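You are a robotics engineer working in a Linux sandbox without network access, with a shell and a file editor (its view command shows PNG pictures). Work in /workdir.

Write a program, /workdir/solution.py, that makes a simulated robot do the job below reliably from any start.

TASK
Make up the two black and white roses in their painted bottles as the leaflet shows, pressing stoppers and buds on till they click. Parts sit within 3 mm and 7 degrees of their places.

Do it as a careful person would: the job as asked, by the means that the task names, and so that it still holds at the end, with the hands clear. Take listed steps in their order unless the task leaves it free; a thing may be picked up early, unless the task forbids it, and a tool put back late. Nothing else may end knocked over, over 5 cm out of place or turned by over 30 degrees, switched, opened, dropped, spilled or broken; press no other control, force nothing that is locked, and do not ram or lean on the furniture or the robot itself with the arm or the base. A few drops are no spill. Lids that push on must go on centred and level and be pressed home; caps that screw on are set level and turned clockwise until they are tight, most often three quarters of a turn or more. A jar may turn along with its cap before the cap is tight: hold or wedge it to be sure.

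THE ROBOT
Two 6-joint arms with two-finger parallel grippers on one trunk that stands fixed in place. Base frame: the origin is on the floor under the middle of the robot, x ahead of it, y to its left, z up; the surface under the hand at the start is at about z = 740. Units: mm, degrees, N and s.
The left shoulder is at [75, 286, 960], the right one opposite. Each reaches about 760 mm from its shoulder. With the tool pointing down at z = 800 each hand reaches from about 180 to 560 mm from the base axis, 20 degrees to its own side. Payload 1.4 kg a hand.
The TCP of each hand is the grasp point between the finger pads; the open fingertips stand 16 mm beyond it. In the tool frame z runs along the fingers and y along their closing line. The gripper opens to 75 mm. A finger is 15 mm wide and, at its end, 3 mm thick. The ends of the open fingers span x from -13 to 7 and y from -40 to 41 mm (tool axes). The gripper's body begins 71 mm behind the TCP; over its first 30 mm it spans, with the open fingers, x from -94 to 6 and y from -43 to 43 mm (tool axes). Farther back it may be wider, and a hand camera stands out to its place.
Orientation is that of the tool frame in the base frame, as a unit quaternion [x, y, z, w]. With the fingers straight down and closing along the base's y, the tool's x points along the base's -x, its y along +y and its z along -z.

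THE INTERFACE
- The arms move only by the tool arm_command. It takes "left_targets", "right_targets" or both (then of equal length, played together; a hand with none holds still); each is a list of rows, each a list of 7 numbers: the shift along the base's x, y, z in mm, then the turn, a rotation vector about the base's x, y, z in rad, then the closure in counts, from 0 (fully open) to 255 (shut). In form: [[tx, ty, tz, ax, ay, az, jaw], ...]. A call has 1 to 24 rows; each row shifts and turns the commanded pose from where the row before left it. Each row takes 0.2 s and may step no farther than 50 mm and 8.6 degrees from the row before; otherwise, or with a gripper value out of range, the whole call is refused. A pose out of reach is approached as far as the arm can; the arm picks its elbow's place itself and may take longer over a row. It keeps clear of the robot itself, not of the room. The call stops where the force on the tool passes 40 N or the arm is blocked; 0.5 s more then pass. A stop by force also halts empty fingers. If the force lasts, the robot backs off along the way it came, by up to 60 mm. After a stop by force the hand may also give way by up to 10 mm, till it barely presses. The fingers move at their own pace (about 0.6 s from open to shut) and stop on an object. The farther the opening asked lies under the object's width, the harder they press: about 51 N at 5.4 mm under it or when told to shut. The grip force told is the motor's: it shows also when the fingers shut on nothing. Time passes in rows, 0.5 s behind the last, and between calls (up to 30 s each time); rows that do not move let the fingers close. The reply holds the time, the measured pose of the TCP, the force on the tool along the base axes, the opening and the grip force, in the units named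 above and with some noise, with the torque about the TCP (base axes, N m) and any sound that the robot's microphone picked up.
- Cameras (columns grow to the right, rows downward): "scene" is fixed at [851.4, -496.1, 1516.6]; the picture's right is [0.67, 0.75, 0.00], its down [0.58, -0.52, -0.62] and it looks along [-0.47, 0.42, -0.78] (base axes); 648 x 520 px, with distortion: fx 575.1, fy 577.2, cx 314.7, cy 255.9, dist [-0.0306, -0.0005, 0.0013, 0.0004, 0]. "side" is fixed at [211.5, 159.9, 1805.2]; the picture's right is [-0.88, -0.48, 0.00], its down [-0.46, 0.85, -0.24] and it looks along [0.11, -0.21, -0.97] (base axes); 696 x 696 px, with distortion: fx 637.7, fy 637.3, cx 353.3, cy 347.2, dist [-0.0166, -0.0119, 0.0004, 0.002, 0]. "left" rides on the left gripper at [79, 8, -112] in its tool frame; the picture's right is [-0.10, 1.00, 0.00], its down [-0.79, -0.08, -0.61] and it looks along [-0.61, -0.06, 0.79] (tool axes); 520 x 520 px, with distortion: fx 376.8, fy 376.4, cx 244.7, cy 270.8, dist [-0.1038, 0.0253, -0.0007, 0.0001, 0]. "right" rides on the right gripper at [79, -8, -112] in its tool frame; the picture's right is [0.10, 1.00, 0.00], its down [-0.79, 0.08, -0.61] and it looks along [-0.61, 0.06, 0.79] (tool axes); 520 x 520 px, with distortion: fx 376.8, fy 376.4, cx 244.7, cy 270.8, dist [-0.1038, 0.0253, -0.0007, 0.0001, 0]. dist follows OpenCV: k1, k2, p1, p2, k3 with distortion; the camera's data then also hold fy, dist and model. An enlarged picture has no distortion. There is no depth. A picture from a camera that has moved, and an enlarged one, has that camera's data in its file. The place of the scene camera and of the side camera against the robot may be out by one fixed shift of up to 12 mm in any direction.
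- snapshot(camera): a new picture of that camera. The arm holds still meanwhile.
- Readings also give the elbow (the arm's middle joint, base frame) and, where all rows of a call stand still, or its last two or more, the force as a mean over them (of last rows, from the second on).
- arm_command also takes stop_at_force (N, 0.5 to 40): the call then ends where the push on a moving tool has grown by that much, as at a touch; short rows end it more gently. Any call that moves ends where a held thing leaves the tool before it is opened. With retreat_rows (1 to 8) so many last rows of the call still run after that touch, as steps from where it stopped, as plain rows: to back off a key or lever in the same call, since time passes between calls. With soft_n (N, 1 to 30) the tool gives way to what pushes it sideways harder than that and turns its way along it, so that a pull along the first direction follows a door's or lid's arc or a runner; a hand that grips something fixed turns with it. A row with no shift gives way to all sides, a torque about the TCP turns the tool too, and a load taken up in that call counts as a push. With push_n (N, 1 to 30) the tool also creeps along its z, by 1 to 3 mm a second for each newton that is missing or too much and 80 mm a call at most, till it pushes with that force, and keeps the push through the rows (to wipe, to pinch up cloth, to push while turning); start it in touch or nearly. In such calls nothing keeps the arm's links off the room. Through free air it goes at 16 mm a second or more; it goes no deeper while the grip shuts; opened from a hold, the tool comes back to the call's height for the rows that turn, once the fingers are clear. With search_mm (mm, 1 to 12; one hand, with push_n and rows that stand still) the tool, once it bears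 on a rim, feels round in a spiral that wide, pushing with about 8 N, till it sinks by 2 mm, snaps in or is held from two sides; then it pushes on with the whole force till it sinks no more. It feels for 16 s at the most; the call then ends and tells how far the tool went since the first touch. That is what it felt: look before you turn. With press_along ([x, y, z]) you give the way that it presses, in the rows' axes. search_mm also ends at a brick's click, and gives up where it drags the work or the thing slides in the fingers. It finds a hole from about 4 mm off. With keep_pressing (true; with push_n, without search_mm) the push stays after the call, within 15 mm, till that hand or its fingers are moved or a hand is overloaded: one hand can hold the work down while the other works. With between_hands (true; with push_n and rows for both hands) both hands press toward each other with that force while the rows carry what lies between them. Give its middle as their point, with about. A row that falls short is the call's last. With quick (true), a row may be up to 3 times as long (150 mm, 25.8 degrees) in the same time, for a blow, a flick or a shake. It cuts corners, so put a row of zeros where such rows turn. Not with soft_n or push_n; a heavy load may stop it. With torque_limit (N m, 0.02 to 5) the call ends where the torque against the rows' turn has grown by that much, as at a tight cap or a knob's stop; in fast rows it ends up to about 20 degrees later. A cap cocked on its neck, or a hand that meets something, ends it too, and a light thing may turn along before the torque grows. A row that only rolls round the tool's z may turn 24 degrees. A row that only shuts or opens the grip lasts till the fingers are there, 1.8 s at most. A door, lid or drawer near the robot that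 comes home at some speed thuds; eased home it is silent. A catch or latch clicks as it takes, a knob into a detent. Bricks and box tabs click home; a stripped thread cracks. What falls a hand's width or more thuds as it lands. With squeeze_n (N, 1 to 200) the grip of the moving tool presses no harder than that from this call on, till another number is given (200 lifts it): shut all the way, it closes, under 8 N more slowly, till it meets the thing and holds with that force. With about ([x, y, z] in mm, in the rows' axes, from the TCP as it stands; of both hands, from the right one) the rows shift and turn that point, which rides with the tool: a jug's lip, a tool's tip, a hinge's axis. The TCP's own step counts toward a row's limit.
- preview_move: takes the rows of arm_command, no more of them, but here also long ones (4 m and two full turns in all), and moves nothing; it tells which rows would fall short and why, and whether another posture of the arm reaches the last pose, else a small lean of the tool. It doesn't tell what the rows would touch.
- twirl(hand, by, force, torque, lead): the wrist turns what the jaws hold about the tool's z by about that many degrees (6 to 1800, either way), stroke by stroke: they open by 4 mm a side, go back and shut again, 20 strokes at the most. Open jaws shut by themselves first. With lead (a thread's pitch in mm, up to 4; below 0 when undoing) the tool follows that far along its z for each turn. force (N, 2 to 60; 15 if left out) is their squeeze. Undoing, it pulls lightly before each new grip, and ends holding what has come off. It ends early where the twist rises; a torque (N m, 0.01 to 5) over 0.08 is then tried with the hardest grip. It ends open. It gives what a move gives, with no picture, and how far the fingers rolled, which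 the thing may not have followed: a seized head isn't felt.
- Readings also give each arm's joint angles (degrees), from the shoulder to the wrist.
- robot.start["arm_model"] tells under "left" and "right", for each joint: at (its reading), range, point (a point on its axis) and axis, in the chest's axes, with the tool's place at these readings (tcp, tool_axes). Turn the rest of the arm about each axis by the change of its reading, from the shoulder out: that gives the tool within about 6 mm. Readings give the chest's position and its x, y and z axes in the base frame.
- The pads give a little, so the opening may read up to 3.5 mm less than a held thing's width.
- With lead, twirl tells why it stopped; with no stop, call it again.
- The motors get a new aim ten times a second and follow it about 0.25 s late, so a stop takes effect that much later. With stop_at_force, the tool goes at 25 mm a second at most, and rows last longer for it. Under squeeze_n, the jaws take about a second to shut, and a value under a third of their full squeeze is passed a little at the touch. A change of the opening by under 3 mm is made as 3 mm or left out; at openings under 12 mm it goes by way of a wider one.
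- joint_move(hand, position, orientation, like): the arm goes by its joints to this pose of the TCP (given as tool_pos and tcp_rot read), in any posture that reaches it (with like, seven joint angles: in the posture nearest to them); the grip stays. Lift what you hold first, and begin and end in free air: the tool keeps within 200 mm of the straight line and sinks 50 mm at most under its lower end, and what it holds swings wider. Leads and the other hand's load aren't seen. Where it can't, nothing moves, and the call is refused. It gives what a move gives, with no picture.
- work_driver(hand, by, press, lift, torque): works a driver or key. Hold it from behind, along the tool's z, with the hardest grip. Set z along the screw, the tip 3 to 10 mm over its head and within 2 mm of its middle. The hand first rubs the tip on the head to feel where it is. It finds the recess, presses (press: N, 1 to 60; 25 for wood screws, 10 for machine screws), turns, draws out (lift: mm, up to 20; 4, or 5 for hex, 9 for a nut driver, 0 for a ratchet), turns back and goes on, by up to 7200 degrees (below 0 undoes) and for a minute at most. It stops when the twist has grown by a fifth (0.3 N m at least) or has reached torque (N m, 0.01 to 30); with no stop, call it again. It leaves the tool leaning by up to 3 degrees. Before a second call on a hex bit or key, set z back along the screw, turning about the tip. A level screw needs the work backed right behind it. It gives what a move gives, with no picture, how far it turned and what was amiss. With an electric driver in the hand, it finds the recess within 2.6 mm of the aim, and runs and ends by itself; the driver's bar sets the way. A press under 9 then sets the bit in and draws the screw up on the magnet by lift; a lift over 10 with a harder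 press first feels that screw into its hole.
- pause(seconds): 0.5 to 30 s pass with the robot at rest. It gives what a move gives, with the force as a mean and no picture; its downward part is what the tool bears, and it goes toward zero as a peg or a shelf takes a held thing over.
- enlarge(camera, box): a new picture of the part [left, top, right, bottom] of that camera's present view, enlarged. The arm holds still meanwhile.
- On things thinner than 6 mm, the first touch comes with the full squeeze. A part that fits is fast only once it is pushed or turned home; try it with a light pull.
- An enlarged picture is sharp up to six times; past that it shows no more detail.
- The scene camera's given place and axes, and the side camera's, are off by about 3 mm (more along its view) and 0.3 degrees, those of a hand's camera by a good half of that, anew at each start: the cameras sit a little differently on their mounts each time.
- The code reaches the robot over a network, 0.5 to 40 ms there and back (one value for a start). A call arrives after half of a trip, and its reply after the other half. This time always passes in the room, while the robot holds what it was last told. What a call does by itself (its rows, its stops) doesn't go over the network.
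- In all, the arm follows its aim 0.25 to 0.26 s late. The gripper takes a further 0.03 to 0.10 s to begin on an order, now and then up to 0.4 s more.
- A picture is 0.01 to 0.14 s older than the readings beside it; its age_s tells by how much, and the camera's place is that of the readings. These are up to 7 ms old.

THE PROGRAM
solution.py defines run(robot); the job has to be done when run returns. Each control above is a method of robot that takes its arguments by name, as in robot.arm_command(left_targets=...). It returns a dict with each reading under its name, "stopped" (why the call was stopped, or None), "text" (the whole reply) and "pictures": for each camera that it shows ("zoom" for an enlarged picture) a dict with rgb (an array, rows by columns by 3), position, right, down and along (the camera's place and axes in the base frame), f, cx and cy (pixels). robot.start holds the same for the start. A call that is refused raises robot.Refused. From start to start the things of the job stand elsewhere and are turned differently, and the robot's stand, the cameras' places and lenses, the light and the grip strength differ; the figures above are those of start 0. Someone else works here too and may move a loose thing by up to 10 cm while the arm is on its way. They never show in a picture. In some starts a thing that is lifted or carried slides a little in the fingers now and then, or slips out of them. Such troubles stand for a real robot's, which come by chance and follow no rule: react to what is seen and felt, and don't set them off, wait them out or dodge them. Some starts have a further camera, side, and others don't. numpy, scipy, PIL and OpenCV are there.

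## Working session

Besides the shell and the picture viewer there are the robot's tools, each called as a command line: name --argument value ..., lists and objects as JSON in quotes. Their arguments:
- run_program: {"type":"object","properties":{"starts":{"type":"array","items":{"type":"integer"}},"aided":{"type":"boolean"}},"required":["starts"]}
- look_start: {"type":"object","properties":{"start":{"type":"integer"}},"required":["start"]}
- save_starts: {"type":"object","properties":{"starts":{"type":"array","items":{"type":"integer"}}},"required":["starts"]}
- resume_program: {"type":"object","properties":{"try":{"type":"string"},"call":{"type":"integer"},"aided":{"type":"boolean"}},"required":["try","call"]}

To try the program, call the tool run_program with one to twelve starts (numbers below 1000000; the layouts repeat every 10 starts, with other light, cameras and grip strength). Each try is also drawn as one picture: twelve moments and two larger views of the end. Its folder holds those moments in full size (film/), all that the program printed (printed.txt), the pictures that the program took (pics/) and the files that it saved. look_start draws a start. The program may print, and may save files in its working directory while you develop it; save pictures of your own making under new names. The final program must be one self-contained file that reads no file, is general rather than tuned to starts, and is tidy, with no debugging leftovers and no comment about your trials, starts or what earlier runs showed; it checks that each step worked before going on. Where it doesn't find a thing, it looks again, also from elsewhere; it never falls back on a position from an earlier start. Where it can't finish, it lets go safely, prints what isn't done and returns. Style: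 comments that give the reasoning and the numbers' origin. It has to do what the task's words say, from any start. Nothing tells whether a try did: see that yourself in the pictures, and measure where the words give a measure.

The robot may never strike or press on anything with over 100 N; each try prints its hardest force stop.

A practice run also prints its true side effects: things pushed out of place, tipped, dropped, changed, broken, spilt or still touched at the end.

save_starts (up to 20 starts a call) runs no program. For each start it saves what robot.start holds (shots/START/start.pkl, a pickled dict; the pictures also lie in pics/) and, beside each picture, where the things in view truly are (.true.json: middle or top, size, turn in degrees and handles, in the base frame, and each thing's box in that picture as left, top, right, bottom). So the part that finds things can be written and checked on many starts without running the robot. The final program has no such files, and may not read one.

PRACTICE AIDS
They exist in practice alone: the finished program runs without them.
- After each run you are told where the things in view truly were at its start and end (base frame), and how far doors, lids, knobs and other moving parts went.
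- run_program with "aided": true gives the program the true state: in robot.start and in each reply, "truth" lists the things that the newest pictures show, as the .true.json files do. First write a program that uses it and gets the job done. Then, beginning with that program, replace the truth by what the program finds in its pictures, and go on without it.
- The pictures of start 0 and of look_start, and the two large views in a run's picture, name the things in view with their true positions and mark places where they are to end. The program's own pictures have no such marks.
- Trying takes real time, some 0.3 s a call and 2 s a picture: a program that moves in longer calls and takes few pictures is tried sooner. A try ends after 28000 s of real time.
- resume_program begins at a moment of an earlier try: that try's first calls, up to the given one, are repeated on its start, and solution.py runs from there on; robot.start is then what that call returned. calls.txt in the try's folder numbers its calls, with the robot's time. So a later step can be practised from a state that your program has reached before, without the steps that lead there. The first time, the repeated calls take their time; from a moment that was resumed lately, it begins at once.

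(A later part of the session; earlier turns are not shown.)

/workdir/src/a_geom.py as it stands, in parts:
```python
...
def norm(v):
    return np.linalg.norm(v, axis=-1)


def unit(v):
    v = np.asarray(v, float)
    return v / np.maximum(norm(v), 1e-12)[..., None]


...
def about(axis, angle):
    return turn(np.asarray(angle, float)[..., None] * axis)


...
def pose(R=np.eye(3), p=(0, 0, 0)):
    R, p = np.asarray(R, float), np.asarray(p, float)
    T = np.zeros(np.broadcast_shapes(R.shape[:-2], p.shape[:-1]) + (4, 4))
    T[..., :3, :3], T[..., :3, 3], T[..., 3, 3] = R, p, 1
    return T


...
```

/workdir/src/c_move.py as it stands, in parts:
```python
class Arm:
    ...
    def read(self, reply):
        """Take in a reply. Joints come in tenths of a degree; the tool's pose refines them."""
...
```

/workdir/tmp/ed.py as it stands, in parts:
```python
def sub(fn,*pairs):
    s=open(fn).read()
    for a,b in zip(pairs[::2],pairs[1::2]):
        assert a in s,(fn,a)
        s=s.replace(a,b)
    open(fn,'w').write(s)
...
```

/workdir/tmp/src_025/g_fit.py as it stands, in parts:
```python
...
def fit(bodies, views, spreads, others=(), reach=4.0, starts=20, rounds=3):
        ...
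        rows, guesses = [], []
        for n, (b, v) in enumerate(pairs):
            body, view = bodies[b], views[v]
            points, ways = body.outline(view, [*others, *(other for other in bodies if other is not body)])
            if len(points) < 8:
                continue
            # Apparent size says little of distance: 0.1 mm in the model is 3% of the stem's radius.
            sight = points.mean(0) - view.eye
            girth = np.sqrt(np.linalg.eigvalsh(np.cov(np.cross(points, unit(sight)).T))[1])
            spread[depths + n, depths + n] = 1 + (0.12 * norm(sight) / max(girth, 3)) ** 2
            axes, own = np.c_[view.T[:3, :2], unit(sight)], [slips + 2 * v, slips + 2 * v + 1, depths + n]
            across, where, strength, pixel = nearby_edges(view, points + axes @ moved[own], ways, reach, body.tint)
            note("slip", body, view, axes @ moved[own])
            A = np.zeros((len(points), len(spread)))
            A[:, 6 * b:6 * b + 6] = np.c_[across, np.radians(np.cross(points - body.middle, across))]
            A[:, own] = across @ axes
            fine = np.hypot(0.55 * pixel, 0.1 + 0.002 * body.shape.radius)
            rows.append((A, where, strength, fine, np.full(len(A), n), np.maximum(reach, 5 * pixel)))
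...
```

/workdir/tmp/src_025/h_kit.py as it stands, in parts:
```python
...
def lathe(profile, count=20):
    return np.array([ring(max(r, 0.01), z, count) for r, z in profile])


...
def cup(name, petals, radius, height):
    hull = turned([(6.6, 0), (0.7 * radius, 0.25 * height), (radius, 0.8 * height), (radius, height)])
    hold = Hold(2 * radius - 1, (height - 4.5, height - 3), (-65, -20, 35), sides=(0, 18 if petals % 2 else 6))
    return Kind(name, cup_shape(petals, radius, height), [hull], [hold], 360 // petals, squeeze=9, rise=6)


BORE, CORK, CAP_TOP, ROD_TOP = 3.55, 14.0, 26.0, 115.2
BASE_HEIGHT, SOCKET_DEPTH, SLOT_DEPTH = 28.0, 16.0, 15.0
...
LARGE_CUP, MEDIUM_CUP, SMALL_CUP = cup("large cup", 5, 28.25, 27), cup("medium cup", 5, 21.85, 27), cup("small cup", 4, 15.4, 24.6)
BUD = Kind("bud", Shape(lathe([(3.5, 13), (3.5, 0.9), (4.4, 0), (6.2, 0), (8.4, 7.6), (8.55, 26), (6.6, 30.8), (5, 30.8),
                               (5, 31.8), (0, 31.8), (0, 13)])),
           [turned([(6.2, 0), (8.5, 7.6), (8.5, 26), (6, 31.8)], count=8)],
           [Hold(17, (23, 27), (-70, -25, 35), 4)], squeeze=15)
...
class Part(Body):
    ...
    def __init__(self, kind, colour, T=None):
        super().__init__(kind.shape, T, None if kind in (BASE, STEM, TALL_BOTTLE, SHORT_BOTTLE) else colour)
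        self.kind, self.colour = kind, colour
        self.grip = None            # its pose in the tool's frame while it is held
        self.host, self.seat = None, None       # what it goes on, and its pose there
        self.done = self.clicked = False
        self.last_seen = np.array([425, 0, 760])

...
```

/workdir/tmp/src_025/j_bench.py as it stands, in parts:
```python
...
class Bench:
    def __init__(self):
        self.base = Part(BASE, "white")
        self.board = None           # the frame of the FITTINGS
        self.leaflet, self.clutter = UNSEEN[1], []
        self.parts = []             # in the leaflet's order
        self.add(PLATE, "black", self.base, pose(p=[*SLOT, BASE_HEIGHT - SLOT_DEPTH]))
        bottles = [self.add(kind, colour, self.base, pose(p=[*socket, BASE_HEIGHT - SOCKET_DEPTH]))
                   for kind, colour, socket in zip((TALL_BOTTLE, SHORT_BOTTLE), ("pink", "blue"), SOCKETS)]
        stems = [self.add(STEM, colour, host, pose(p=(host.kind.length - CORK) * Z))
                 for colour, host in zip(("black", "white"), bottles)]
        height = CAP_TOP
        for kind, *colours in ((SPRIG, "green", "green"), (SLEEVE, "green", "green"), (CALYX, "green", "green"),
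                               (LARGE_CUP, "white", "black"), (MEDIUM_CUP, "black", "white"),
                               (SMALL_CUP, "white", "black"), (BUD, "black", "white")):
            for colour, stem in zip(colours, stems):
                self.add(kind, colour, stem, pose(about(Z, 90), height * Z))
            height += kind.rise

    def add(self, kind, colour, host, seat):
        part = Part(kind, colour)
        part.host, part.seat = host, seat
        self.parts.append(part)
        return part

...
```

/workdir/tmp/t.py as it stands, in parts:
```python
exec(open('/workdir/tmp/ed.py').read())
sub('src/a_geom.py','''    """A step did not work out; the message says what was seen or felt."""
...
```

```bash
cd /workdir; sed -n 250,470p src/m_work.py; cat tmp/spy.py tmp/e11.py build.sh
```

```text
        own = loose(2, 0.3, 0.6) if host.kind is BASE else loose(2.5, 0.6, 0.01)
        tied = len(things) - 1
        fits = []
        for scale in scales:
            bodies = [Body(thing.shape, thing.T, thing.tint) for thing in things]
            for view in views:
                view.doubt = 0.15 if view is views[0] else 3 * scale
            hosts = np.kron(np.ones((tied, tied)), scale ** 2 * own) + np.kron(np.diag(range(tied)), loose(0.5, 1, 4))
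            slips = fit(bodies, views, [scale ** 2 * spread, hosts], self.bench.screens(things), reach=3 + 5 * scale, starts=14)
            supports, seen = np.array([(body.supports, body.seen) for body in bodies]).transpose(1, 0, 2)
            fits.append(((supports * np.minimum(seen, 0.2)).sum() * 0.9 ** len(fits), bodies, slips, supports, seen))
            if not ((supports < FOUND) & (seen > 0.1)).any():
                break
        _, bodies, slips, supports, seen = max(fits, key=lambda entry: entry[0])
        back = host.T @ inv(bodies[1].T)
        shown = (supports > FOUND) & (seen > 0.04)
        note("compare", part, *views, bodies=bodies, support=supports, seen=seen, fits=len(fits), moved=step_to(part.T, bodies[0].T),
             host=step_to(*(shifted(T, T[:3, :3] @ (part.seat[:3, 3] + self.bench.travel(part) * Z)) for T in (host.T, bodies[1].T))), slip=slips[-1])
        return back @ bodies[0].T, (back, back @ pose(p=-slips[-1])), shown[0], shown[1:].any(0)

    def adopt(self, arm, part, T, corrections):
        for looker, correction in zip((arm, arm.other), corrections):
            looker.trim(correction)
        part.T = T
        if arm.held:
            part.grip = inv(arm.tool) @ T

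    def triangulate(self, arm, part, targets, frame, spread, slope, others_way=()):
        """Find a part against its host, the other hand looking on from as many places as it takes
        till two views from differing sides show both. frame: the middle and width of the pictures."""
        others, good = [], [carry(arm.tool @ arm.errors.mount, 0 * Z)]
        for _ in range(4):
            sides = unit((np.reshape(good, (-1, 3)) - frame[0]) * [1, 1, 0])

            def rate(ways):
                cost = 60 * ((unit(ways * [1, 1, 0]) @ sides.T) ** 2).sum(1) + 0.3 * np.abs(90 - angle(ways, Z) - slope)
                return cost + sum(50 * np.exp(-angle(ways, view.eye - frame[0]) / 20) for view in others)

            self.watch(arm.other, targets, rate, others_way)
            others.append(self.look(arm.other, *frame))
            views = [self.look(arm, *frame), *others]
            T, corrections, shows_part, shows_host = self.compare(part, views, spread, (1, 2))
            good = [view.eye for view, both in zip(views, shows_part & shows_host) if both]
            if any(30 < angle(*((np.array(pair) - frame[0]) * [1, 1, 0])) < 150 for pair in itertools.combinations(good, 2)):
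                return self.adopt(arm, part, T, corrections)
            if len(others) > 1 and not shows_part.any():
                break
        self.stale |= not shows_host.any()
        raise Trouble("the %s cannot be made out against the %s" % (part, part.host))

    def frame(self, arm, part):
        """The middle and width of pictures that show a held part and the mouth under it."""
        part.T = arm.tool @ part.grip
        mouth, top = self.mouth_pose(part)[:3, 3], carry(part.T, min(part.kind.length, 45) * Z)
        low = mouth - (20 if part.host.kind is STEM else 14) * Z
        return (top + low) / 2, max(norm(top - low) + 16, np.ptp(part.shape.vertices[:, :2]) + 20)

    def hover(self, arm, part, plan):
        """Hold the part a little over its hole or the stem's tip, and measure where it is."""
        arm.relax()
        frame = self.frame(arm, part)
        mouth = self.mouth_pose(part)[:3, 3]
        depths = [1, 3, 6] if part.host.kind is STEM else [-1]
        targets = {part: carry(part.T, np.outer([1, 6], Z)), part.host: mouth - np.outer(depths, Z)}
        way = arm.line_to(plan.goal @ inv(part.grip), spacing=35)
        self.triangulate(arm, part, targets, frame, self.grip_spread(arm), 35 if part.host.kind is BASE else 22, way)

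    def line_up(self, arm, part, depth, play):
        """Poise the part so that a dip takes it through the middle of the ledge at that depth."""
        within = max(0.22, 0.35 * play)
        turned_within = np.array((1, 1, 0.4) if part.kind is PLATE else (1.3, 1.3, 2.0))
        poise = 1.6 if depth else POISE
        for attempt in range(5):
            ledge = shifted(self.mouth_pose(part), -depth * Z)
            down = arm.effect(ledge[:3, 3])[:3, 1]
            goal = shifted(ledge, poise * down / down[2]) @ inv(part.grip)
            if norm(step_to(arm.tool, goal)[:3]) > 8:
                arm.glide(shifted(goal, 3 * Z), 1)
            ok = arm.settle(goal, part.grip[:3, 3], (within, within, 0.45 * poise), turned_within, down)
            arm.play([], 2)
            note("settled", ok=ok, miss=step_to(goal @ part.grip, arm.tool @ part.grip))
            frame = self.frame(arm, part)
            views = [self.look(looker, *frame) for looker in (arm, arm.other)]
            T, corrections, shows_part, _ = self.compare(part, views, self.grip_spread(arm), (0.2, 1))
            if not shows_part.any():
                return False
            self.adopt(arm, part, T, corrections)
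            miss, slack = step_to(shifted(self.mouth_pose(part), -depth * Z), part.T), 1.4 + 0.25 * attempt
            note("lined", miss=miss, aim=miss[:3] - down * miss[2] / down[2])
            if miss[2] < poise + 2 and norm(miss[:3] - down * miss[2] / down[2]) < slack * within \
                    and (np.abs(miss[3:]) < slack * turned_within).all():
                return True
        return False

    def depth(self, arm, part):
        """How far a held part has gone in."""
        part.T = arm.tool @ part.grip
        return self.mouth_pose(part)[2, 3] - part.T[2, 3]

    def enter(self, arm, part):
        """Work the part past each ledge. A light dip shows whether it is over the hole."""
        for depth, play in part.kind.ledges:
            beyond = 4.5 if depth == part.kind.ledges[-1][0] else 2.8
            for _ in range(3 if play < 1 else 1):
                if not self.line_up(arm, part, depth, play):
                    return False
                arm.dip(part.grip[:3, 3], depth + beyond - self.depth(arm, part))
                passed = self.depth(arm, part) > depth + 0.55 * beyond
                note("dipped", force=arm.force, off=step_to(self.mouth_pose(part), part.T), passed=passed)
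                arm.relax()
                if passed:
                    break
            else:
                return False
        return True

    def lower(self, arm, part, drop):
        """Run the part down to so far above its place, in steps short enough to do no harm if it jams."""
        axis, mouth = part.host.T[:3, 2], self.mouth_pose(part)
        end, stalls = self.bench.travel(part) - drop, 0
        while (depth := self.depth(arm, part)) < end - 2.5:
            arm.glide(shifted(mouth, -min(depth + 16, end) * axis) @ inv(part.grip), 2, spacing=4)
            note("down", force=arm.force, off=step_to(shifted(mouth, -min(depth + 16, end) * axis), arm.tool @ part.grip))
            if self.depth(arm, part) < min(depth + 6, end - 2.5):
                stalls += 1
                if stalls > 3:
                    return False
                arm.settle(shifted(mouth, (1 - self.depth(arm, part)) * axis) @ inv(part.grip), part.grip[:3, 3], (0.5, 0.5, 2), (1, 1, 2), tries=6)
                arm.dip(part.grip[:3, 3], min(4, end - self.depth(arm, part)))
        return True

    def press(self, arm, part):
        """Press a stopper or a bud home while it is still in the fingers. True if it clicked."""
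        arm.set_gap(0, 5, squeeze_n=200)
        arm.held_gap = arm.gap
        for _ in range(3):
            seat = shifted(self.mouth_pose(part), -self.bench.travel(part) * part.host.T[:3, 2])
            arm.settle(shifted(seat, 1.5 * Z) @ inv(part.grip), part.grip[:3, 3], (0.7, 0.7, 1.5), (1.3, 1.3, 3), tries=8)
            clicks = arm.clicks
            arm.dip(part.grip[:3, 3], self.bench.travel(part) - self.depth(arm, part) + 1.5)
            note("landed", off=step_to(seat, arm.tool @ part.grip), gap=arm.gap)
            arm.push_down(seat[:3, 3] + part.kind.length / 4 * Z, 38)
            note("pressed", off=step_to(seat, arm.tool @ part.grip), gap=arm.gap, clicks=arm.clicks - clicks)
            if arm.clicks > clicks:
                return True
        return False

    def put_in(self, arm, part, plan):
        above = shifted(plan.goal, (self.bench.travel(part) + HOVER) * Z)
        self.park(arm.other)
        self.move(arm, arm.errors.joints(above @ inv(part.grip)))
        for _ in range(3):
            self.hover(arm, part, plan)
            if self.enter(arm, part) and self.lower(arm, part, plan.drop):
                break
            arm.glide(shifted(self.mouth_pose(part), HOVER * Z) @ inv(part.grip))
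        else:
            raise Trouble("the %s would not go in" % part)
        part.clicked = part.kind in PRESSED and self.press(arm, part)
        part.T = arm.tool @ part.grip
        self.let_go(arm, shifted(self.mouth_pose(part), -self.bench.travel(part) * part.host.T[:3, 2]))

    def check(self, arm, part):
        """See from two sides that the part sits in its place."""
        frame = part.middle, 2 * part.shape.radius + 50
        try:
            self.triangulate(arm, part, {part: carry(part.T, part.kind.skin[:10])}, frame, loose([2.5, 2.5, 3.5], 3, 6), 35)
        except Trouble:
            raise self.lost(part) from None
        miss = step_to(self.mouth_pose(part), part.T) + np.r_[self.bench.travel(part) * part.host.T[:3, 2], 0, 0, 0]
        note("check", part, off=miss, tilt=angle(part.T[:3, 2], Z))
        if norm(miss[:3]) > 3.5 or norm(miss[3:]) > 6:
            raise Trouble("the %s does not sit right" % part)

    # ---- the whole of one part ----

    def advance(self, part):
        """Take the part one stage further; it is done when it sits in its place."""
        arm = next((arm for arm in self.arms if arm.held), None)
        fresh = arm is None
        if fresh:
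            if part.T is None or self.stale:
                self.search(part)
            self.inspect(part)
            self.plan = Planner(self.bench, self.arms, part, self.rng).plan()
            arm = self.plan.arm
            note("plan", part, arm=arm.name, pitch=np.degrees(np.arctan2(self.plan.grasp[2, 0], -self.plan.grasp[2, 2])), width=self.plan.hold.width, opening=self.plan.opening, drop=self.plan.drop, cost=self.plan.cost, goal=self.plan.goal[:3, 3], tilt=angle(self.plan.goal[:3, 2], Z))
            self.take(part, self.plan)
        known = self.check_grip(arm)
        slid = step_to(inv(self.plan.grasp), part.grip)
        if not (fresh and known and norm(slid[:3]) < 4 and norm(slid[3:]) < 8):
            self.plan = Planner(self.bench, self.arms, part, self.rng).onward(arm, self.plan.hold, known and fresh)
            note("replan", drop=self.plan.drop, cost=self.plan.cost, goal=self.plan.goal[:3, 3], slid=slid)
        if self.plan.drop is None:
            return self.set_aside(arm, self.plan, 0 if known else 8)
        self.put_in(arm, part, self.plan)
        self.check(arm, part)
        part.done = True

    def work(self):
        for part in self.bench.parts:
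            for _ in range(9):
                if part.done:
                    break
                note("attempt", part)
                try:
                    self.advance(part)
                except Trouble as trouble:
                    print("trouble:", trouble)
                    note("TROUBLE", what=str(trouble))
                    for arm in self.arms:
                        self.back_off(arm)
            if not part.done:
                raise Trouble("the %s could not be put in its place" % part)


import pickle,time
class Spy:
    def __init__(s,robot):
        s.r=robot;s.start=robot.start;s.Refused=robot.Refused;s.calls=0;s.truth={};s.log=[];s.clock=0
        s.note(robot.start)
    def note(s,rep):
        for t in rep.get('truth') or []: s.truth[(t['name'],tuple(t.get('centre',())))]=t
        s.latest=rep.get('truth') or getattr(s,'latest',[]);s.clock=rep.get('clock',s.clock)
    def __getattr__(s,n):
        f=getattr(s.r,n)
        def g(**k):
            rep=f(**k);s.calls+=1;s.note(rep);s.log.append((n,k,{a:b for a,b in rep.items() if a!='pictures'}));return rep
        return g
def vd(v): return dict(rgb=v.rgb,K=v.K,T=v.T,arm=v.arm.name,q=v.q,screens=[s.corners for s in v.screens])
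def dump(arms,views,name,**kw):
    pickle.dump(dict(start={k:v for k,v in arms[0].robot.start.items()},views=[vd(v) for v in views],**kw),open(name,'wb'))
import io,os,sys,traceback,copy
NOTES=[];SPY=[None];SHOTS=[0]
def overlay(view,bodies,others):
    im=(255*(view.rgb/255.)**.7).astype(np.uint8).copy()
    for b,c in zip(bodies,((255,0,0),(0,255,255),(255,255,0))):
        if b is None or b.T is None: continue
        P,_=b.outline(view,[o for o in others if o is not b and o is not None and o.T is not None],260)
        for x,y in view.project(P+getattr(view,'slips',{}).get(id(b.shape),0))[0]: cv2.circle(im,(int(x*16),int(y*16)),10,c,-1,16,4)
    return im
TR=[0]
def note(tag,*things,**kw):
    if tag=='slip':
        things[1].__dict__.setdefault('slips',{})[id(things[0].shape)]=things[2];return
    if tag=='survey':
        vs=kw.pop('views');P=kw.pop('points',None)
        if SPY[0]:
            job=JOB[0];dump(job.arms,vs,'survey.pkl' if P is not None else 'survey%d.pkl'%SPY[0].calls,errs=[a.errors.values for a in job.arms],P=P,truth=list(SPY[0].truth.values()))
    if tag=='lump' and SPY[0]: return
    if tag=='attempt' and SPY[0]: checkpoint(JOB[0])
    if tag=='TROUBLE':
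        TR[0]+=1
        if TR[0]>globals().get('MAXT',99): open('log.txt','a').write('%d TROUBLE %s\n'%(SPY[0].calls,kw));raise KeyboardInterrupt('too many troubles')
    bodies=kw.pop('bodies',None)
    views=[v for v in things if isinstance(v,View)];parts=[p for p in things if isinstance(p,Part)]
    s=SPY[0];line='%4d %6.1f %s %s '%(s.calls if s else 0,s.clock if s else 0,tag,' '.join(map(str,parts)))
    for k,v in kw.items():
        line+='%s=%s '%(k,v if isinstance(v,(str,bool,np.bool_)) or v is None else str(np.round(np.asarray(v,float),2 if k in('support','seen') else 1).tolist()).replace(' ',''))
    if views and s:
        os.makedirs('ov',exist_ok=True);SHOTS[0]+=1;line+='#%d'%SHOTS[0]
        b=bodies or parts[:1];rest=[p for p in JOB[0].bench.parts if p.done and p is not parts[0].host and all(p.shape is not c.shape for c in b)]
        ims=[cv2.resize(overlay(v,b,b+rest),(520,520)) for v in views]
        cv2.imwrite('ov/%03d.jpg'%SHOTS[0],np.hstack(ims)[...,::-1])
        job=JOB[0]
        pickle.dump(dict(tag=tag,views=[vd(v) for v in views],part=job.bench.parts.index(parts[0]) if parts and parts[0] in job.bench.parts else None,
            T=[p.T for p in [job.bench.base]+job.bench.parts],tools=[a.tool for a in job.arms],bodies=[c.T for c in b],done=[p.done for p in job.bench.parts]),open('ov/%03d.pkl'%SHOTS[0],'wb'))
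    if s: open('log.txt','a').write(line+'\n')
    else: print(line)
JOB=[None]
class Pk(pickle.Pickler):
    def persistent_id(s,o):
        if isinstance(o,Spy) or type(o).__name__=="Fake": return 'robot'
        if isinstance(o,type) and globals().get(o.__name__) is o: return 'G'+o.__name__
        if isinstance(o,(Kind,Shape)):
            for n,v in globals().items():
                if v is o: return 'G'+n
                if isinstance(v,Kind) and v.shape is o: return 'S'+n
        if isinstance(o,View): return 'none'
class Up(pickle.Unpickler):
    def persistent_load(s,p): return SPY[0] if p=='robot' else None if p=='none' else globals()[p[1:]] if p[0]=='G' else globals()[p[1:]].shape
def checkpoint(job):
    os.makedirs('ck',exist_ok=True);Pk(open('ck/%d.pkl'%SPY[0].calls,'wb')).dump((job,SPY[0].calls))
def restore(path):
    job,calls=Up(open(path,'rb')).load();JOB[0]=job
    if SPY[0]: SPY[0].calls=calls
    return job
RESUME=None;MAXT=6
def run(robot):
    robot=SPY[0]=Spy(robot)
    try:
        if RESUME: job=restore(RESUME)
        else:
            job=JOB[0]=Job(robot);job.first_look()
        job.work()
        for a in job.arms: job.park(a)
        print('ALL DONE',robot.calls)
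    except BaseException as e:
        print(type(e).__name__,e,[f.name+str(f.lineno) for f in traceback.extract_tb(e.__traceback__)],robot.calls)
        tb=e.__traceback__
        while tb.tb_next: tb=tb.tb_next
        open('locals.txt','w').write('\n'.join('%s=%s'%(k,str(v)[:300]) for k,v in tb.tb_frame.f_locals.items()))
    pickle.dump(robot.log,open('calls.pkl','wb'))
#!/bin/bash
# usage: build.sh [experiment file]  -> solution.py ; always also writes tmp/lib.py for offline work
cd /workdir
cat src/[a-p]_*.py > tmp/lib.py
if [ -n "$1" ]; then cat tmp/lib.py "$@" > solution.py; else cp tmp/lib.py solution.py; fi
python3 -m py_compile solution.py
```

```bash
cd /workdir; cat tmp/ed.py tmp/dev.py tmp/tp.py tmp/tf.py tmp/rs.py tmp/lg.sh
```

```text
def sub(fn,*pairs):
    s=open(fn).read()
    for a,b in zip(pairs[::2],pairs[1::2]):
        assert a in s,(fn,a)
        s=s.replace(a,b)
    open(fn,'w').write(s)
def between(fn,a,b,new):
    s=open(fn).read();i=s.index(a);j=s.index(b,i+1) if b else len(s)
    open(fn,'w').write(s[:i]+new+s[j:])
import os,sys,glob;os.environ['OPENBLAS_NUM_THREADS']='1'
exec(compile(open('/workdir/solution.py').read(),'/workdir/solution.py','exec'))
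np.set_printoptions(precision=2,suppress=True,linewidth=200)
def last(s='*',n=0): return sorted(glob.glob(f'/workdir/runs/*_start{s}'))[-1-n]
class Fake:
    def __init__(s,start): s.start=start
class FA:
    def __init__(s,name): s.name=name;s.q=s.slack=None;s.balance=np.ones(3)
    def solids(s): return []
def mkview(d,arms):
    v=View(dict(rgb=d['rgb'],f=d['K'][0,0],fy=d['K'][1,1],cx=d['K'][0,2],cy=d['K'][1,2]),d['T'],arms[d['arm']])
    v.q=d['q'];v.screens=[Solid(c) for c in d['screens']]
    return v
def sheet(ims,fn='a.png',cols=3):
    ims=list(ims)
    while len(ims)%cols: ims.append(ims[0]*0)
    cv2.imwrite('/workdir/tmp/'+fn,np.vstack([np.hstack(ims[i:i+cols]) for i in range(0,len(ims),cols)])[...,::-1])
def load(n,run='021'):
    d=pickle.load(open(glob.glob(f'/workdir/runs/{run}_start{n}/survey.pkl')[0],'rb'))
    arms={n:FA(n) for n in('left','right')};views=[mkview(v,arms) for v in d['views']];T=[];balance_colours(arms.values(),views)
    for t in d.get('truth',[]):
        if not any(u['name']==t['name'] and norm(np.array(u['centre'])-t['centre'])<8 for u in T): T.append(t)
    return d,views,d['P'],T
from dev import *
import dev; dev.note=lambda *a,**k:None
def mkjob(n):
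    d,V,P,T=load(n);job=Job(Fake(d['start']))
    for a,e in zip(job.arms,d['errs']): a.errors=Errors(a.side,a.given_mount,e[:33]);a.q=PARKED.copy()
    b=job.bench;Ts=pickle.load(open(f'found{n}.pkl','rb'))
    for p,t in zip([b.base]+b.parts,Ts): p.T=t
    b.leaflet=find_leaflet(P);b.board=b.base.T;b.clutter=[Solid(c.clip(None,780)) for c in Ts[-1] if c[:,0].min()>235]
    return job
def pitch(pl): return np.degrees(np.arctan2(pl.grasp[2,0],-pl.grasp[2,2]))
def chain(job,p):
    s=[];T0=p.T
    for k in range(5):
        try: pl=Planner(job.bench,job.arms,p,job.rng).plan()
        except Trouble: return '[NONE %s %s]'%(p,'>'.join(s))
        if pl.drop is None: s.append('%s%d(t%d)'%(pl.arm.name[0],pitch(pl),angle(pl.goal[:3,2],Z)));p.T=pl.goal
        else: return '>'.join(s+['%s%d$%d'%(pl.arm.name[0],pitch(pl),pl.cost)])
    return '[LOOP %s %s]'%(p,'>'.join(s))
if __name__=='__main__':
  for n in sys.argv[1:]:
    job=mkjob(n);b=job.bench;out=[];t=time.time()
    for p in b.parts:
        T0=p.T
        for flip in ((0,1) if p.kind is BUD else (0,)):
            if flip: p.T=T0@BUD.end_over_end
            out.append(chain(job,p))
        p.T=b.place_of(p);p.done=True
    print(n,'%.0fs'%(time.time()-t),' '.join(out),flush=True)
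from dev import *
verbose=len(sys.argv)==2
if not verbose:
    import dev
    dev.note=lambda *a,**k:None
NM={'bottle':'bud bottle','leaf sprig':'leaf sprig','sleeve':'stem sleeve','calyx':'calyx','large cup':'large petal cup','medium cup':'medium petal cup','small cup':'small petal cup','name plate':'name plate','stopper stem':'stopper stem','bud':'rose bud'}
for n in sys.argv[1:]:
    d,V,P,T=load(n);t=time.time()
    for v in V: v.doubt=.4
    b=Bench();find_base(b.base,V);b.board=b.base.T;b.leaflet=find_leaflet(P);find_parts(b,V,b.parts)
    pl=[t for t in T if t['name']=='name plate'][0]['centre'];W=pose(p=[pl[0]-120,pl[1],749])@inv(b.base.T)
    out=[]
    for p in b.parts:
        if p.T is None: out.append('MISSING '+str(p));continue
        c=carry(W,p.middle);m=[t for t in T if t['name']==NM[p.kind.name] and norm(c-t['centre'])<25];tilt=angle(p.T[:3,2],Z)
        if m and norm(c-m[0]['centre'])<3 and abs(tilt-m[0]['tilt'])<6 and p.support>.45: continue
        if p.kind is STEM and p.support>.45: continue
        out.append('%s s%.2f tilt%d '%(p,p.support,tilt)+('err%s truetilt%d'%((c-m[0]['centre']).round(1),m[0]['tilt']) if m else 'at%s'%c.round()))
    print(n,'%.0fs'%(time.time()-t),'base',b.base.T[:3,3]-[pl[0]-120,pl[1],749],'rest',[(c.low.round(),c.high.round()) for c in b.clutter],'|','; '.join(out))
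    pickle.dump([p.T for p in [b.base]+b.parts]+[[c.corners for c in b.clutter]],open(f'found{n}.pkl','wb'))
# rs.py start ck survey : replay a search
from dev import *
import dev
d=last(sys.argv[1]);job=restore(f'{d}/ck/{sys.argv[2]}.pkl');S=pickle.load(open(f'{d}/survey{sys.argv[3]}.pkl','rb'))
arms={a.name:a for a in job.arms};views=[mkview(v,arms) for v in S['views']];b=job.bench
find_parts(b,views,[p for p in b.parts if not p.done])
print([(str(p),None if p.T is None else p.middle.round()) for p in b.parts if not p.done])
if len(sys.argv)>4:
    pt=np.array(eval(sys.argv[4]),float);ims=[]
    for v in views:
        px,dp=v.project(pt)
        if v.inside(px,10) and dp>50:
            h=int(45*v.f/dp);x,y=px.astype(int);pad=lambda a:np.pad(a,((200,200),(200,200),(0,0)))[y+200-h:y+200+h,x+200-h:x+200+h]
            m=np.dstack([v.mask('white'),v.mask('pink'),v.clear==0]).astype(np.uint8)*255
            ims+=[cv2.resize(pad(v.rgb),(160,160)),cv2.resize(pad(m),(160,160))]
    sheet(ims,cols=8)
#!/bin/bash
# lg.sh start from to : log lines by call number, shortened
d=$(ls -d /workdir/runs/*_start$1 | tail -1)
awk -v a=$2 -v b=$3 '$1>=a && $1<=b' $d/log.txt | grep -v -E "${4:- push }" | sed -E 's/^ *([0-9]+) +[0-9.]+ /\1 /; s/-0\.0([],])/0\1/g; s/\.0([], ])/\1/g; s/([[,=-])0\./\1./g; s/(black|white|green|pink|blue) //; s/support=/S/; s/seen=/V/; s/  / /g' | cut -c1-${5:-230}
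```

View /workdir/start0/pics/000_scene.png

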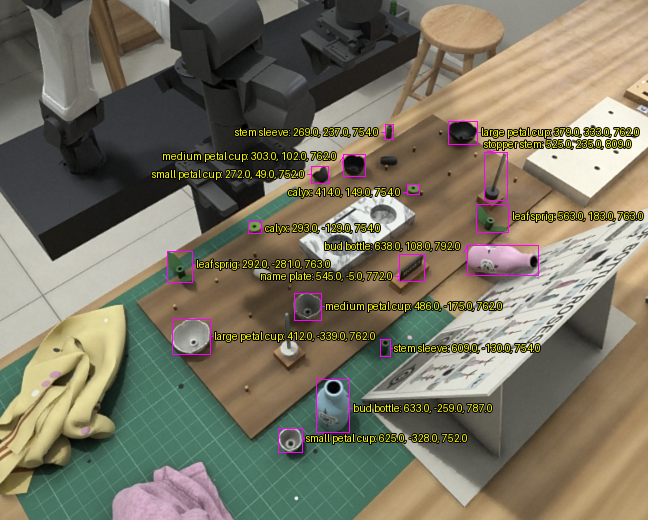

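```bash
cd /workdir; cat > tmp/p1.py <<'EOF'
exec(open('/workdir/tmp/ed.py').read())
S='/workdir/src/'
sub(S+'g_fit.py',"girth = np.sqrt(np.linalg.eigvalsh(np.cov(np.cross(points, unit(sight)).T))[1])\n            spread[depths + n, depths + n] = 1 + (0.12 * norm(sight) / max(girth, 3)) ** 2",
 "girth = np.sqrt(max(np.linalg.eigvalsh(np.cov(np.cross(points, unit(sight)).T))[1], 9))\n            spread[depths + n, depths + n] = 1 + (0.12 * norm(sight) / girth) ** 2")
sub(S+'h_kit.py',"360 // petals, squeeze=9, rise=6)","360 // petals, squeeze=7, rise=6)",
 "BORE, CORK, CAP_TOP, ROD_TOP = 3.55, 14.0, 26.0, 115.2","BORE, CORK, CAP_TOP, ROD_TOP, BUD_BORE = 3.55, 14.0, 26.0, 115.2, 10.0",
 "lathe([(3.5, 13), (3.5, 0.9)","lathe([(3.5, BUD_BORE), (3.5, 0.9)","(5, 31.8), (0, 31.8), (0, 13)]","(5, 31.8), (0, 31.8), (0, BUD_BORE)]",
 "self.done = self.clicked = False","self.done = self.pressing = False")
sub(S+'j_bench.py',"""(SMALL_CUP, "white", "black"), (BUD, "black", "white")):
            for colour, stem in zip(colours, stems):
                self.add(kind, colour, stem, pose(about(Z, 90), height * Z))
            height += kind.rise
""","""(SMALL_CUP, "white", "black"), (BUD, "black", "white")):
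            for colour, stem in zip(colours, stems):
                self.add(kind, colour, stem, pose(about(Z, 90), (ROD_TOP - BUD_BORE if kind is BUD else height) * Z))
            height += kind.rise
""")
EOF
python3 tmp/p1.py; tmp/lg.sh 59 1 9999 | grep -n -E "attempt|TROUBLE" | tail -12; tmp/lg.sh 59 2150 2600 XXX | tail -60
```

```text
398:1442 TROUBLE what=no grip reaches the bud 
399:1442 attempt bud 
401:1448 TROUBLE what=no grip reaches the bud 
402:1448 attempt bud 
413:1486 TROUBLE what=the bud cannot be made out against the black stopper stem 
414:1487 attempt bud 
417:1501 attempt bud 
420:1567 TROUBLE what=the bud is not in sight 
421:1567 attempt bud 
424:1633 TROUBLE what=the bud is not in sight 
425:1633 attempt bud 
428:1701 TROUBLE {'what': 'the bud is not in sight'}
```

```bash
cd /workdir; tmp/lg.sh 59 1290 1510 XXX | tail -62
```

```text
1371 cut short why=stopped in row 2 (left hand): the arm was blocked; the commanded pose is now the measured one force=[-1.2,3.1,3.1] 
1372 push force=30 felt=[1.1,-.8,1.7] drift=[6,2.9,26.2] dq=[.2,-.6,.8,.8,1.8,1.8] steer=[2.3,6.2] click=0 
1373 pressed off=[-2.7,3.6,3.7,1,-2.2,2.4] gap=15.5 clicks=0 
1385 landed off=[4.2,1.9,2.7,1.1,-2,.3] gap=15.5 
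1385 press levers=[3.2,467.7,372.1,127.1,-85.9,-1.2] q=[51,21.3,94.7,10.5,144.2,38.9] 
1386 push force=4 felt=[2.2,-3.5,5.8] drift=[.2,-.5,.3] dq=[0,0,-.1,.1,-.1,.1] steer=[0,0] click=0 
1387 push force=6 felt=[1.4,-1.6,6.7] drift=[1,-.6,1.1] dq=[-.1,.1,-.1,.1,-.4,.1] steer=[.1,.1] click=0 
1388 push force=8 felt=[1.1,-3.1,9.4] drift=[.9,-1.9,2.2] dq=[0,.1,0,.2,-.5,.2] steer=[.4,-.1] click=0 
1389 push force=10 felt=[0,-1.9,10.5] drift=[.3,-2.6,2.2] dq=[.1,.2,.1,.4,-.6,.2] steer=[.8,.1] click=0 
1390 push force=12 felt=[.8,-1.8,13] drift=[.4,-2.8,3.3] dq=[.1,.2,.1,.6,-.7,.2] steer=[1,.5] click=0 
1391 push force=14 felt=[-.1,.2,13.6] drift=[1.5,-1.8,4] dq=[0,.2,.3,.5,-.8,.2] steer=[1.4,.9] click=0 
1392 push force=16 felt=[1.3,-1.2,16.8] drift=[1,-3.1,4.6] dq=[.1,.3,.4,.6,-.9,.2] steer=[1.9,.9] click=0 
1393 push force=18 felt=[1,-.3,17.2] drift=[1,-2.1,4.2] dq=[0,.3,.6,.8,-1,.3] steer=[2.4,1.3] click=0 
1394 push force=20 felt=[1.2,-1.6,20] drift=[-.4,-4.2,4.6] dq=[.3,.3,.8,.8,-1.1,.3] steer=[2.8,1.4] click=0 
1395 push force=22 felt=[1.1,-.2,20.8] drift=[-.9,-5.1,2.6] dq=[.4,.7,.7,1.4,-1.2,.8] steer=[3,2.3] click=0 
1396 push force=24 felt=[1.5,-2,22.7] drift=[-.2,-4.5,2] dq=[.3,1,.6,1.8,-1.3,1] steer=[3.1,3.5] click=0 
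1397 push force=26 felt=[1.1,-.3,24.7] drift=[.1,-4.2,3] dq=[.4,1,.7,1.9,-1.2,1.1] steer=[3.3,4.3] click=0 
1398 cut short why=stopped in row 2 (left hand): the arm was blocked; the commanded pose is now the measured one force=[-.5,-.4,2.3] 
1399 push force=28 felt=[0,.7,.2] drift=[2.7,-1,24.2] dq=[.4,-.6,0,2.3,.8,1.7] steer=[3.6,5.1] click=0 
1400 pressed off=[-1.2,5,3.6,1.5,-1.5,.7] gap=15.5 clicks=0 
1412 landed off=[4.3,2.1,2.5,1.1,-1.5,-.1] gap=15.5 
1412 press levers=[3.2,468.1,372.7,127.5,-85.2,-1.2] q=[50.8,21.2,94.5,11,143.6,38.8] 
1413 push force=4 felt=[-.7,.3,4] drift=[-.4,-1,.1] dq=[.1,0,-.1,.1,-.1,.1] steer=[0,0] click=0 
1414 push force=6 felt=[.4,-2.5,6.6] drift=[-.4,-2.1,1.3] dq=[.2,0,0,.1,-.3,.1] steer=[0,.3] click=0 
1415 push force=8 felt=[1,-1.9,8.5] drift=[.4,-2.4,1.9] dq=[.1,.1,0,.2,-.5,.2] steer=[0,.7] click=0 
1416 push force=10 felt=[1.4,-3.1,11.7] drift=[.7,-2.3,2.8] dq=[.1,.1,.2,.1,-.4,.1] steer=[.3,1.1] click=0 
1417 push force=12 felt=[.5,-1,12.9] drift=[.6,-2.3,3.2] dq=[.1,.2,.2,.4,-.5,.1] steer=[.6,1.4] click=0 
1418 push force=14 felt=[-1.3,.6,13.1] drift=[1.1,-2.8,4] dq=[.1,.3,.2,.6,-.6,.3] steer=[1,1.7] click=0 
1419 push force=16 felt=[-.6,-.7,16.1] drift=[1.3,-3.2,4.7] dq=[.1,.3,.3,.6,-.7,.3] steer=[1.4,1.9] click=0 
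1420 push force=18 felt=[.4,.1,17.9] drift=[.3,-4.6,4.9] dq=[.4,.4,.4,.7,-.8,.3] steer=[2,2.3] click=0 
1421 push force=20 felt=[.7,.3,18.4] drift=[-.3,-4.2,4.4] dq=[.4,.5,.5,1.1,-.8,.4] steer=[2.4,3.1] click=0 
1422 push force=22 felt=[.3,-.5,21.5] drift=[-.4,-4.3,3.8] dq=[.5,.7,.6,1.3,-.7,.6] steer=[2.6,3.9] click=0 
1423 push force=24 felt=[2.2,-1.8,23.2] drift=[0,-4.5,2.2] dq=[.5,1.1,.6,1.6,-.5,1] steer=[2.8,4.8] click=0 
1424 push force=26 felt=[.7,.3,24.4] drift=[-.3,-4.1,2.9] dq=[.6,1.2,.6,1.9,-.1,1.6] steer=[3.1,5.6] click=0 
1425 cut short why=stopped in row 2 (left hand): the arm was blocked; the commanded pose is now the measured one force=[-.2,.9,3.2] 
1426 push force=28 felt=[.9,-.9,.3] drift=[3.6,.8,24.5] dq=[.5,-.4,0,2.1,1.8,1.9] steer=[3.3,6.5] click=0 
1427 pressed off=[-.9,5.1,3.3,1.9,-1.3,.3] gap=15.5 clicks=0 
1433 compare bud S[[.73,.61],[0,0],[.72,.46]] V[[.29,.49],[0,0],[.24,.35]] fits=1 moved=[-.4,.8,3.6,.1,-.5,-.9] host=[0,-.2,.2,0,-.1,0] slip=[-.7,-1.9,-1] #127
1433 check bud off=[-.4,1,3.5,0,-.4,0] tilt=.2 
1433 TROUBLE what=the bud does not sit right 
1433 attempt bud 
1442 inspect bud S[.49,.55] moved=[-1.7,-1.1,.2] tilt=177.6 #128
1442 TROUBLE what=no grip reaches the bud 
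1442 attempt bud 
1448 inspect bud S[.54,.51] moved=[-.2,-.4,-.3] tilt=176.4 #129
1448 TROUBLE what=no grip reaches the bud 
1448 attempt bud 
1455 inspect bud S[.46,.47] moved=[-.6,-.4,-1] tilt=1.9 #130
1455 plan bud arm=right pitch=-41.5 width=17 opening=33 drop=.5 cost=28.9 goal=[479.5,8.8,964.6] tilt=.3 
1458 approach bud S.57 V[.4] moved=[-1,1.5,0,2.1,2.3,-.9] #131
1469 at grasp miss=[-1,-.4,-1.2,-1.3,1.7,-.2] 
1470 shut gap=16 grip=9.9 
1472 grip bud S[.3,.3] V[.47] moved=[-1.4,-.6,-.3,1,.2,-1] gap=16 #132
1477 compare bud S[[.32,.37],[0,.05],[.28,.15]] V[[.49,.22],[0,.05],[.24,.37]] fits=2 moved=[.6,.9,-.6,3.4,-2.1,-.4] host=[4.4,.6,3.6,0,-.1,0] slip=[.8,1.5,-.5] #133
1480 compare bud S[[.36,.6,.56],[0,-.03,0],[.09,.16,.15]] V[[.4,.18,.19],[0,.04,0],[.27,.35,.3]] fits=2 moved=[1.9,1.3,-1.1,1.8,-2.9,-.2] host=[-1.3,.2,3.2,0,0,0] slip=[0,.6,.1] #134
1483 compare bud S[[.36,.17,.55,.6],[0,0,0,.15],[.32,.1,.11,.19]] V[[.38,.21,.2,.31],[0,.04,0,.08],[.24,.36,.28,.45]] fits=2 moved=[1.5,.8,-1.7,1.2,-2.4,-.5] host=[1.6,-1.9,4.1,.1,.3,0] slip=[-1.7,1.7,-1.3] #135
1486 compare bud S[[.38,.43,.57,.54,.58],[0,0,0,.18,0],[.31,.12,.13,.13,.16]] V[[.37,.18,.19,.28,.33],[0,0,0,.05,0],[.25,.35,.31,.45,.38]] fits=2 moved=[1,1,-1.8,1.9,-1.9,-.6] host=[1.2,-2.1,4,.3,-.3,0] slip=[-1.8,2.4,-.6] #136
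1486 TROUBLE what=the bud cannot be made out against the black stopper stem 
1487 attempt bud 
1488 grip bud S[.33,.33] V[.47] moved=[-.3,.1,.1,.4,.7,-.1] gap=16 #137
1488 replan drop=None cost=8.8 goal=[552.1,-189.7,750] slid=[1,-.5,-.3,1.6,3.1,-.9] 
1501 attempt bud 
```

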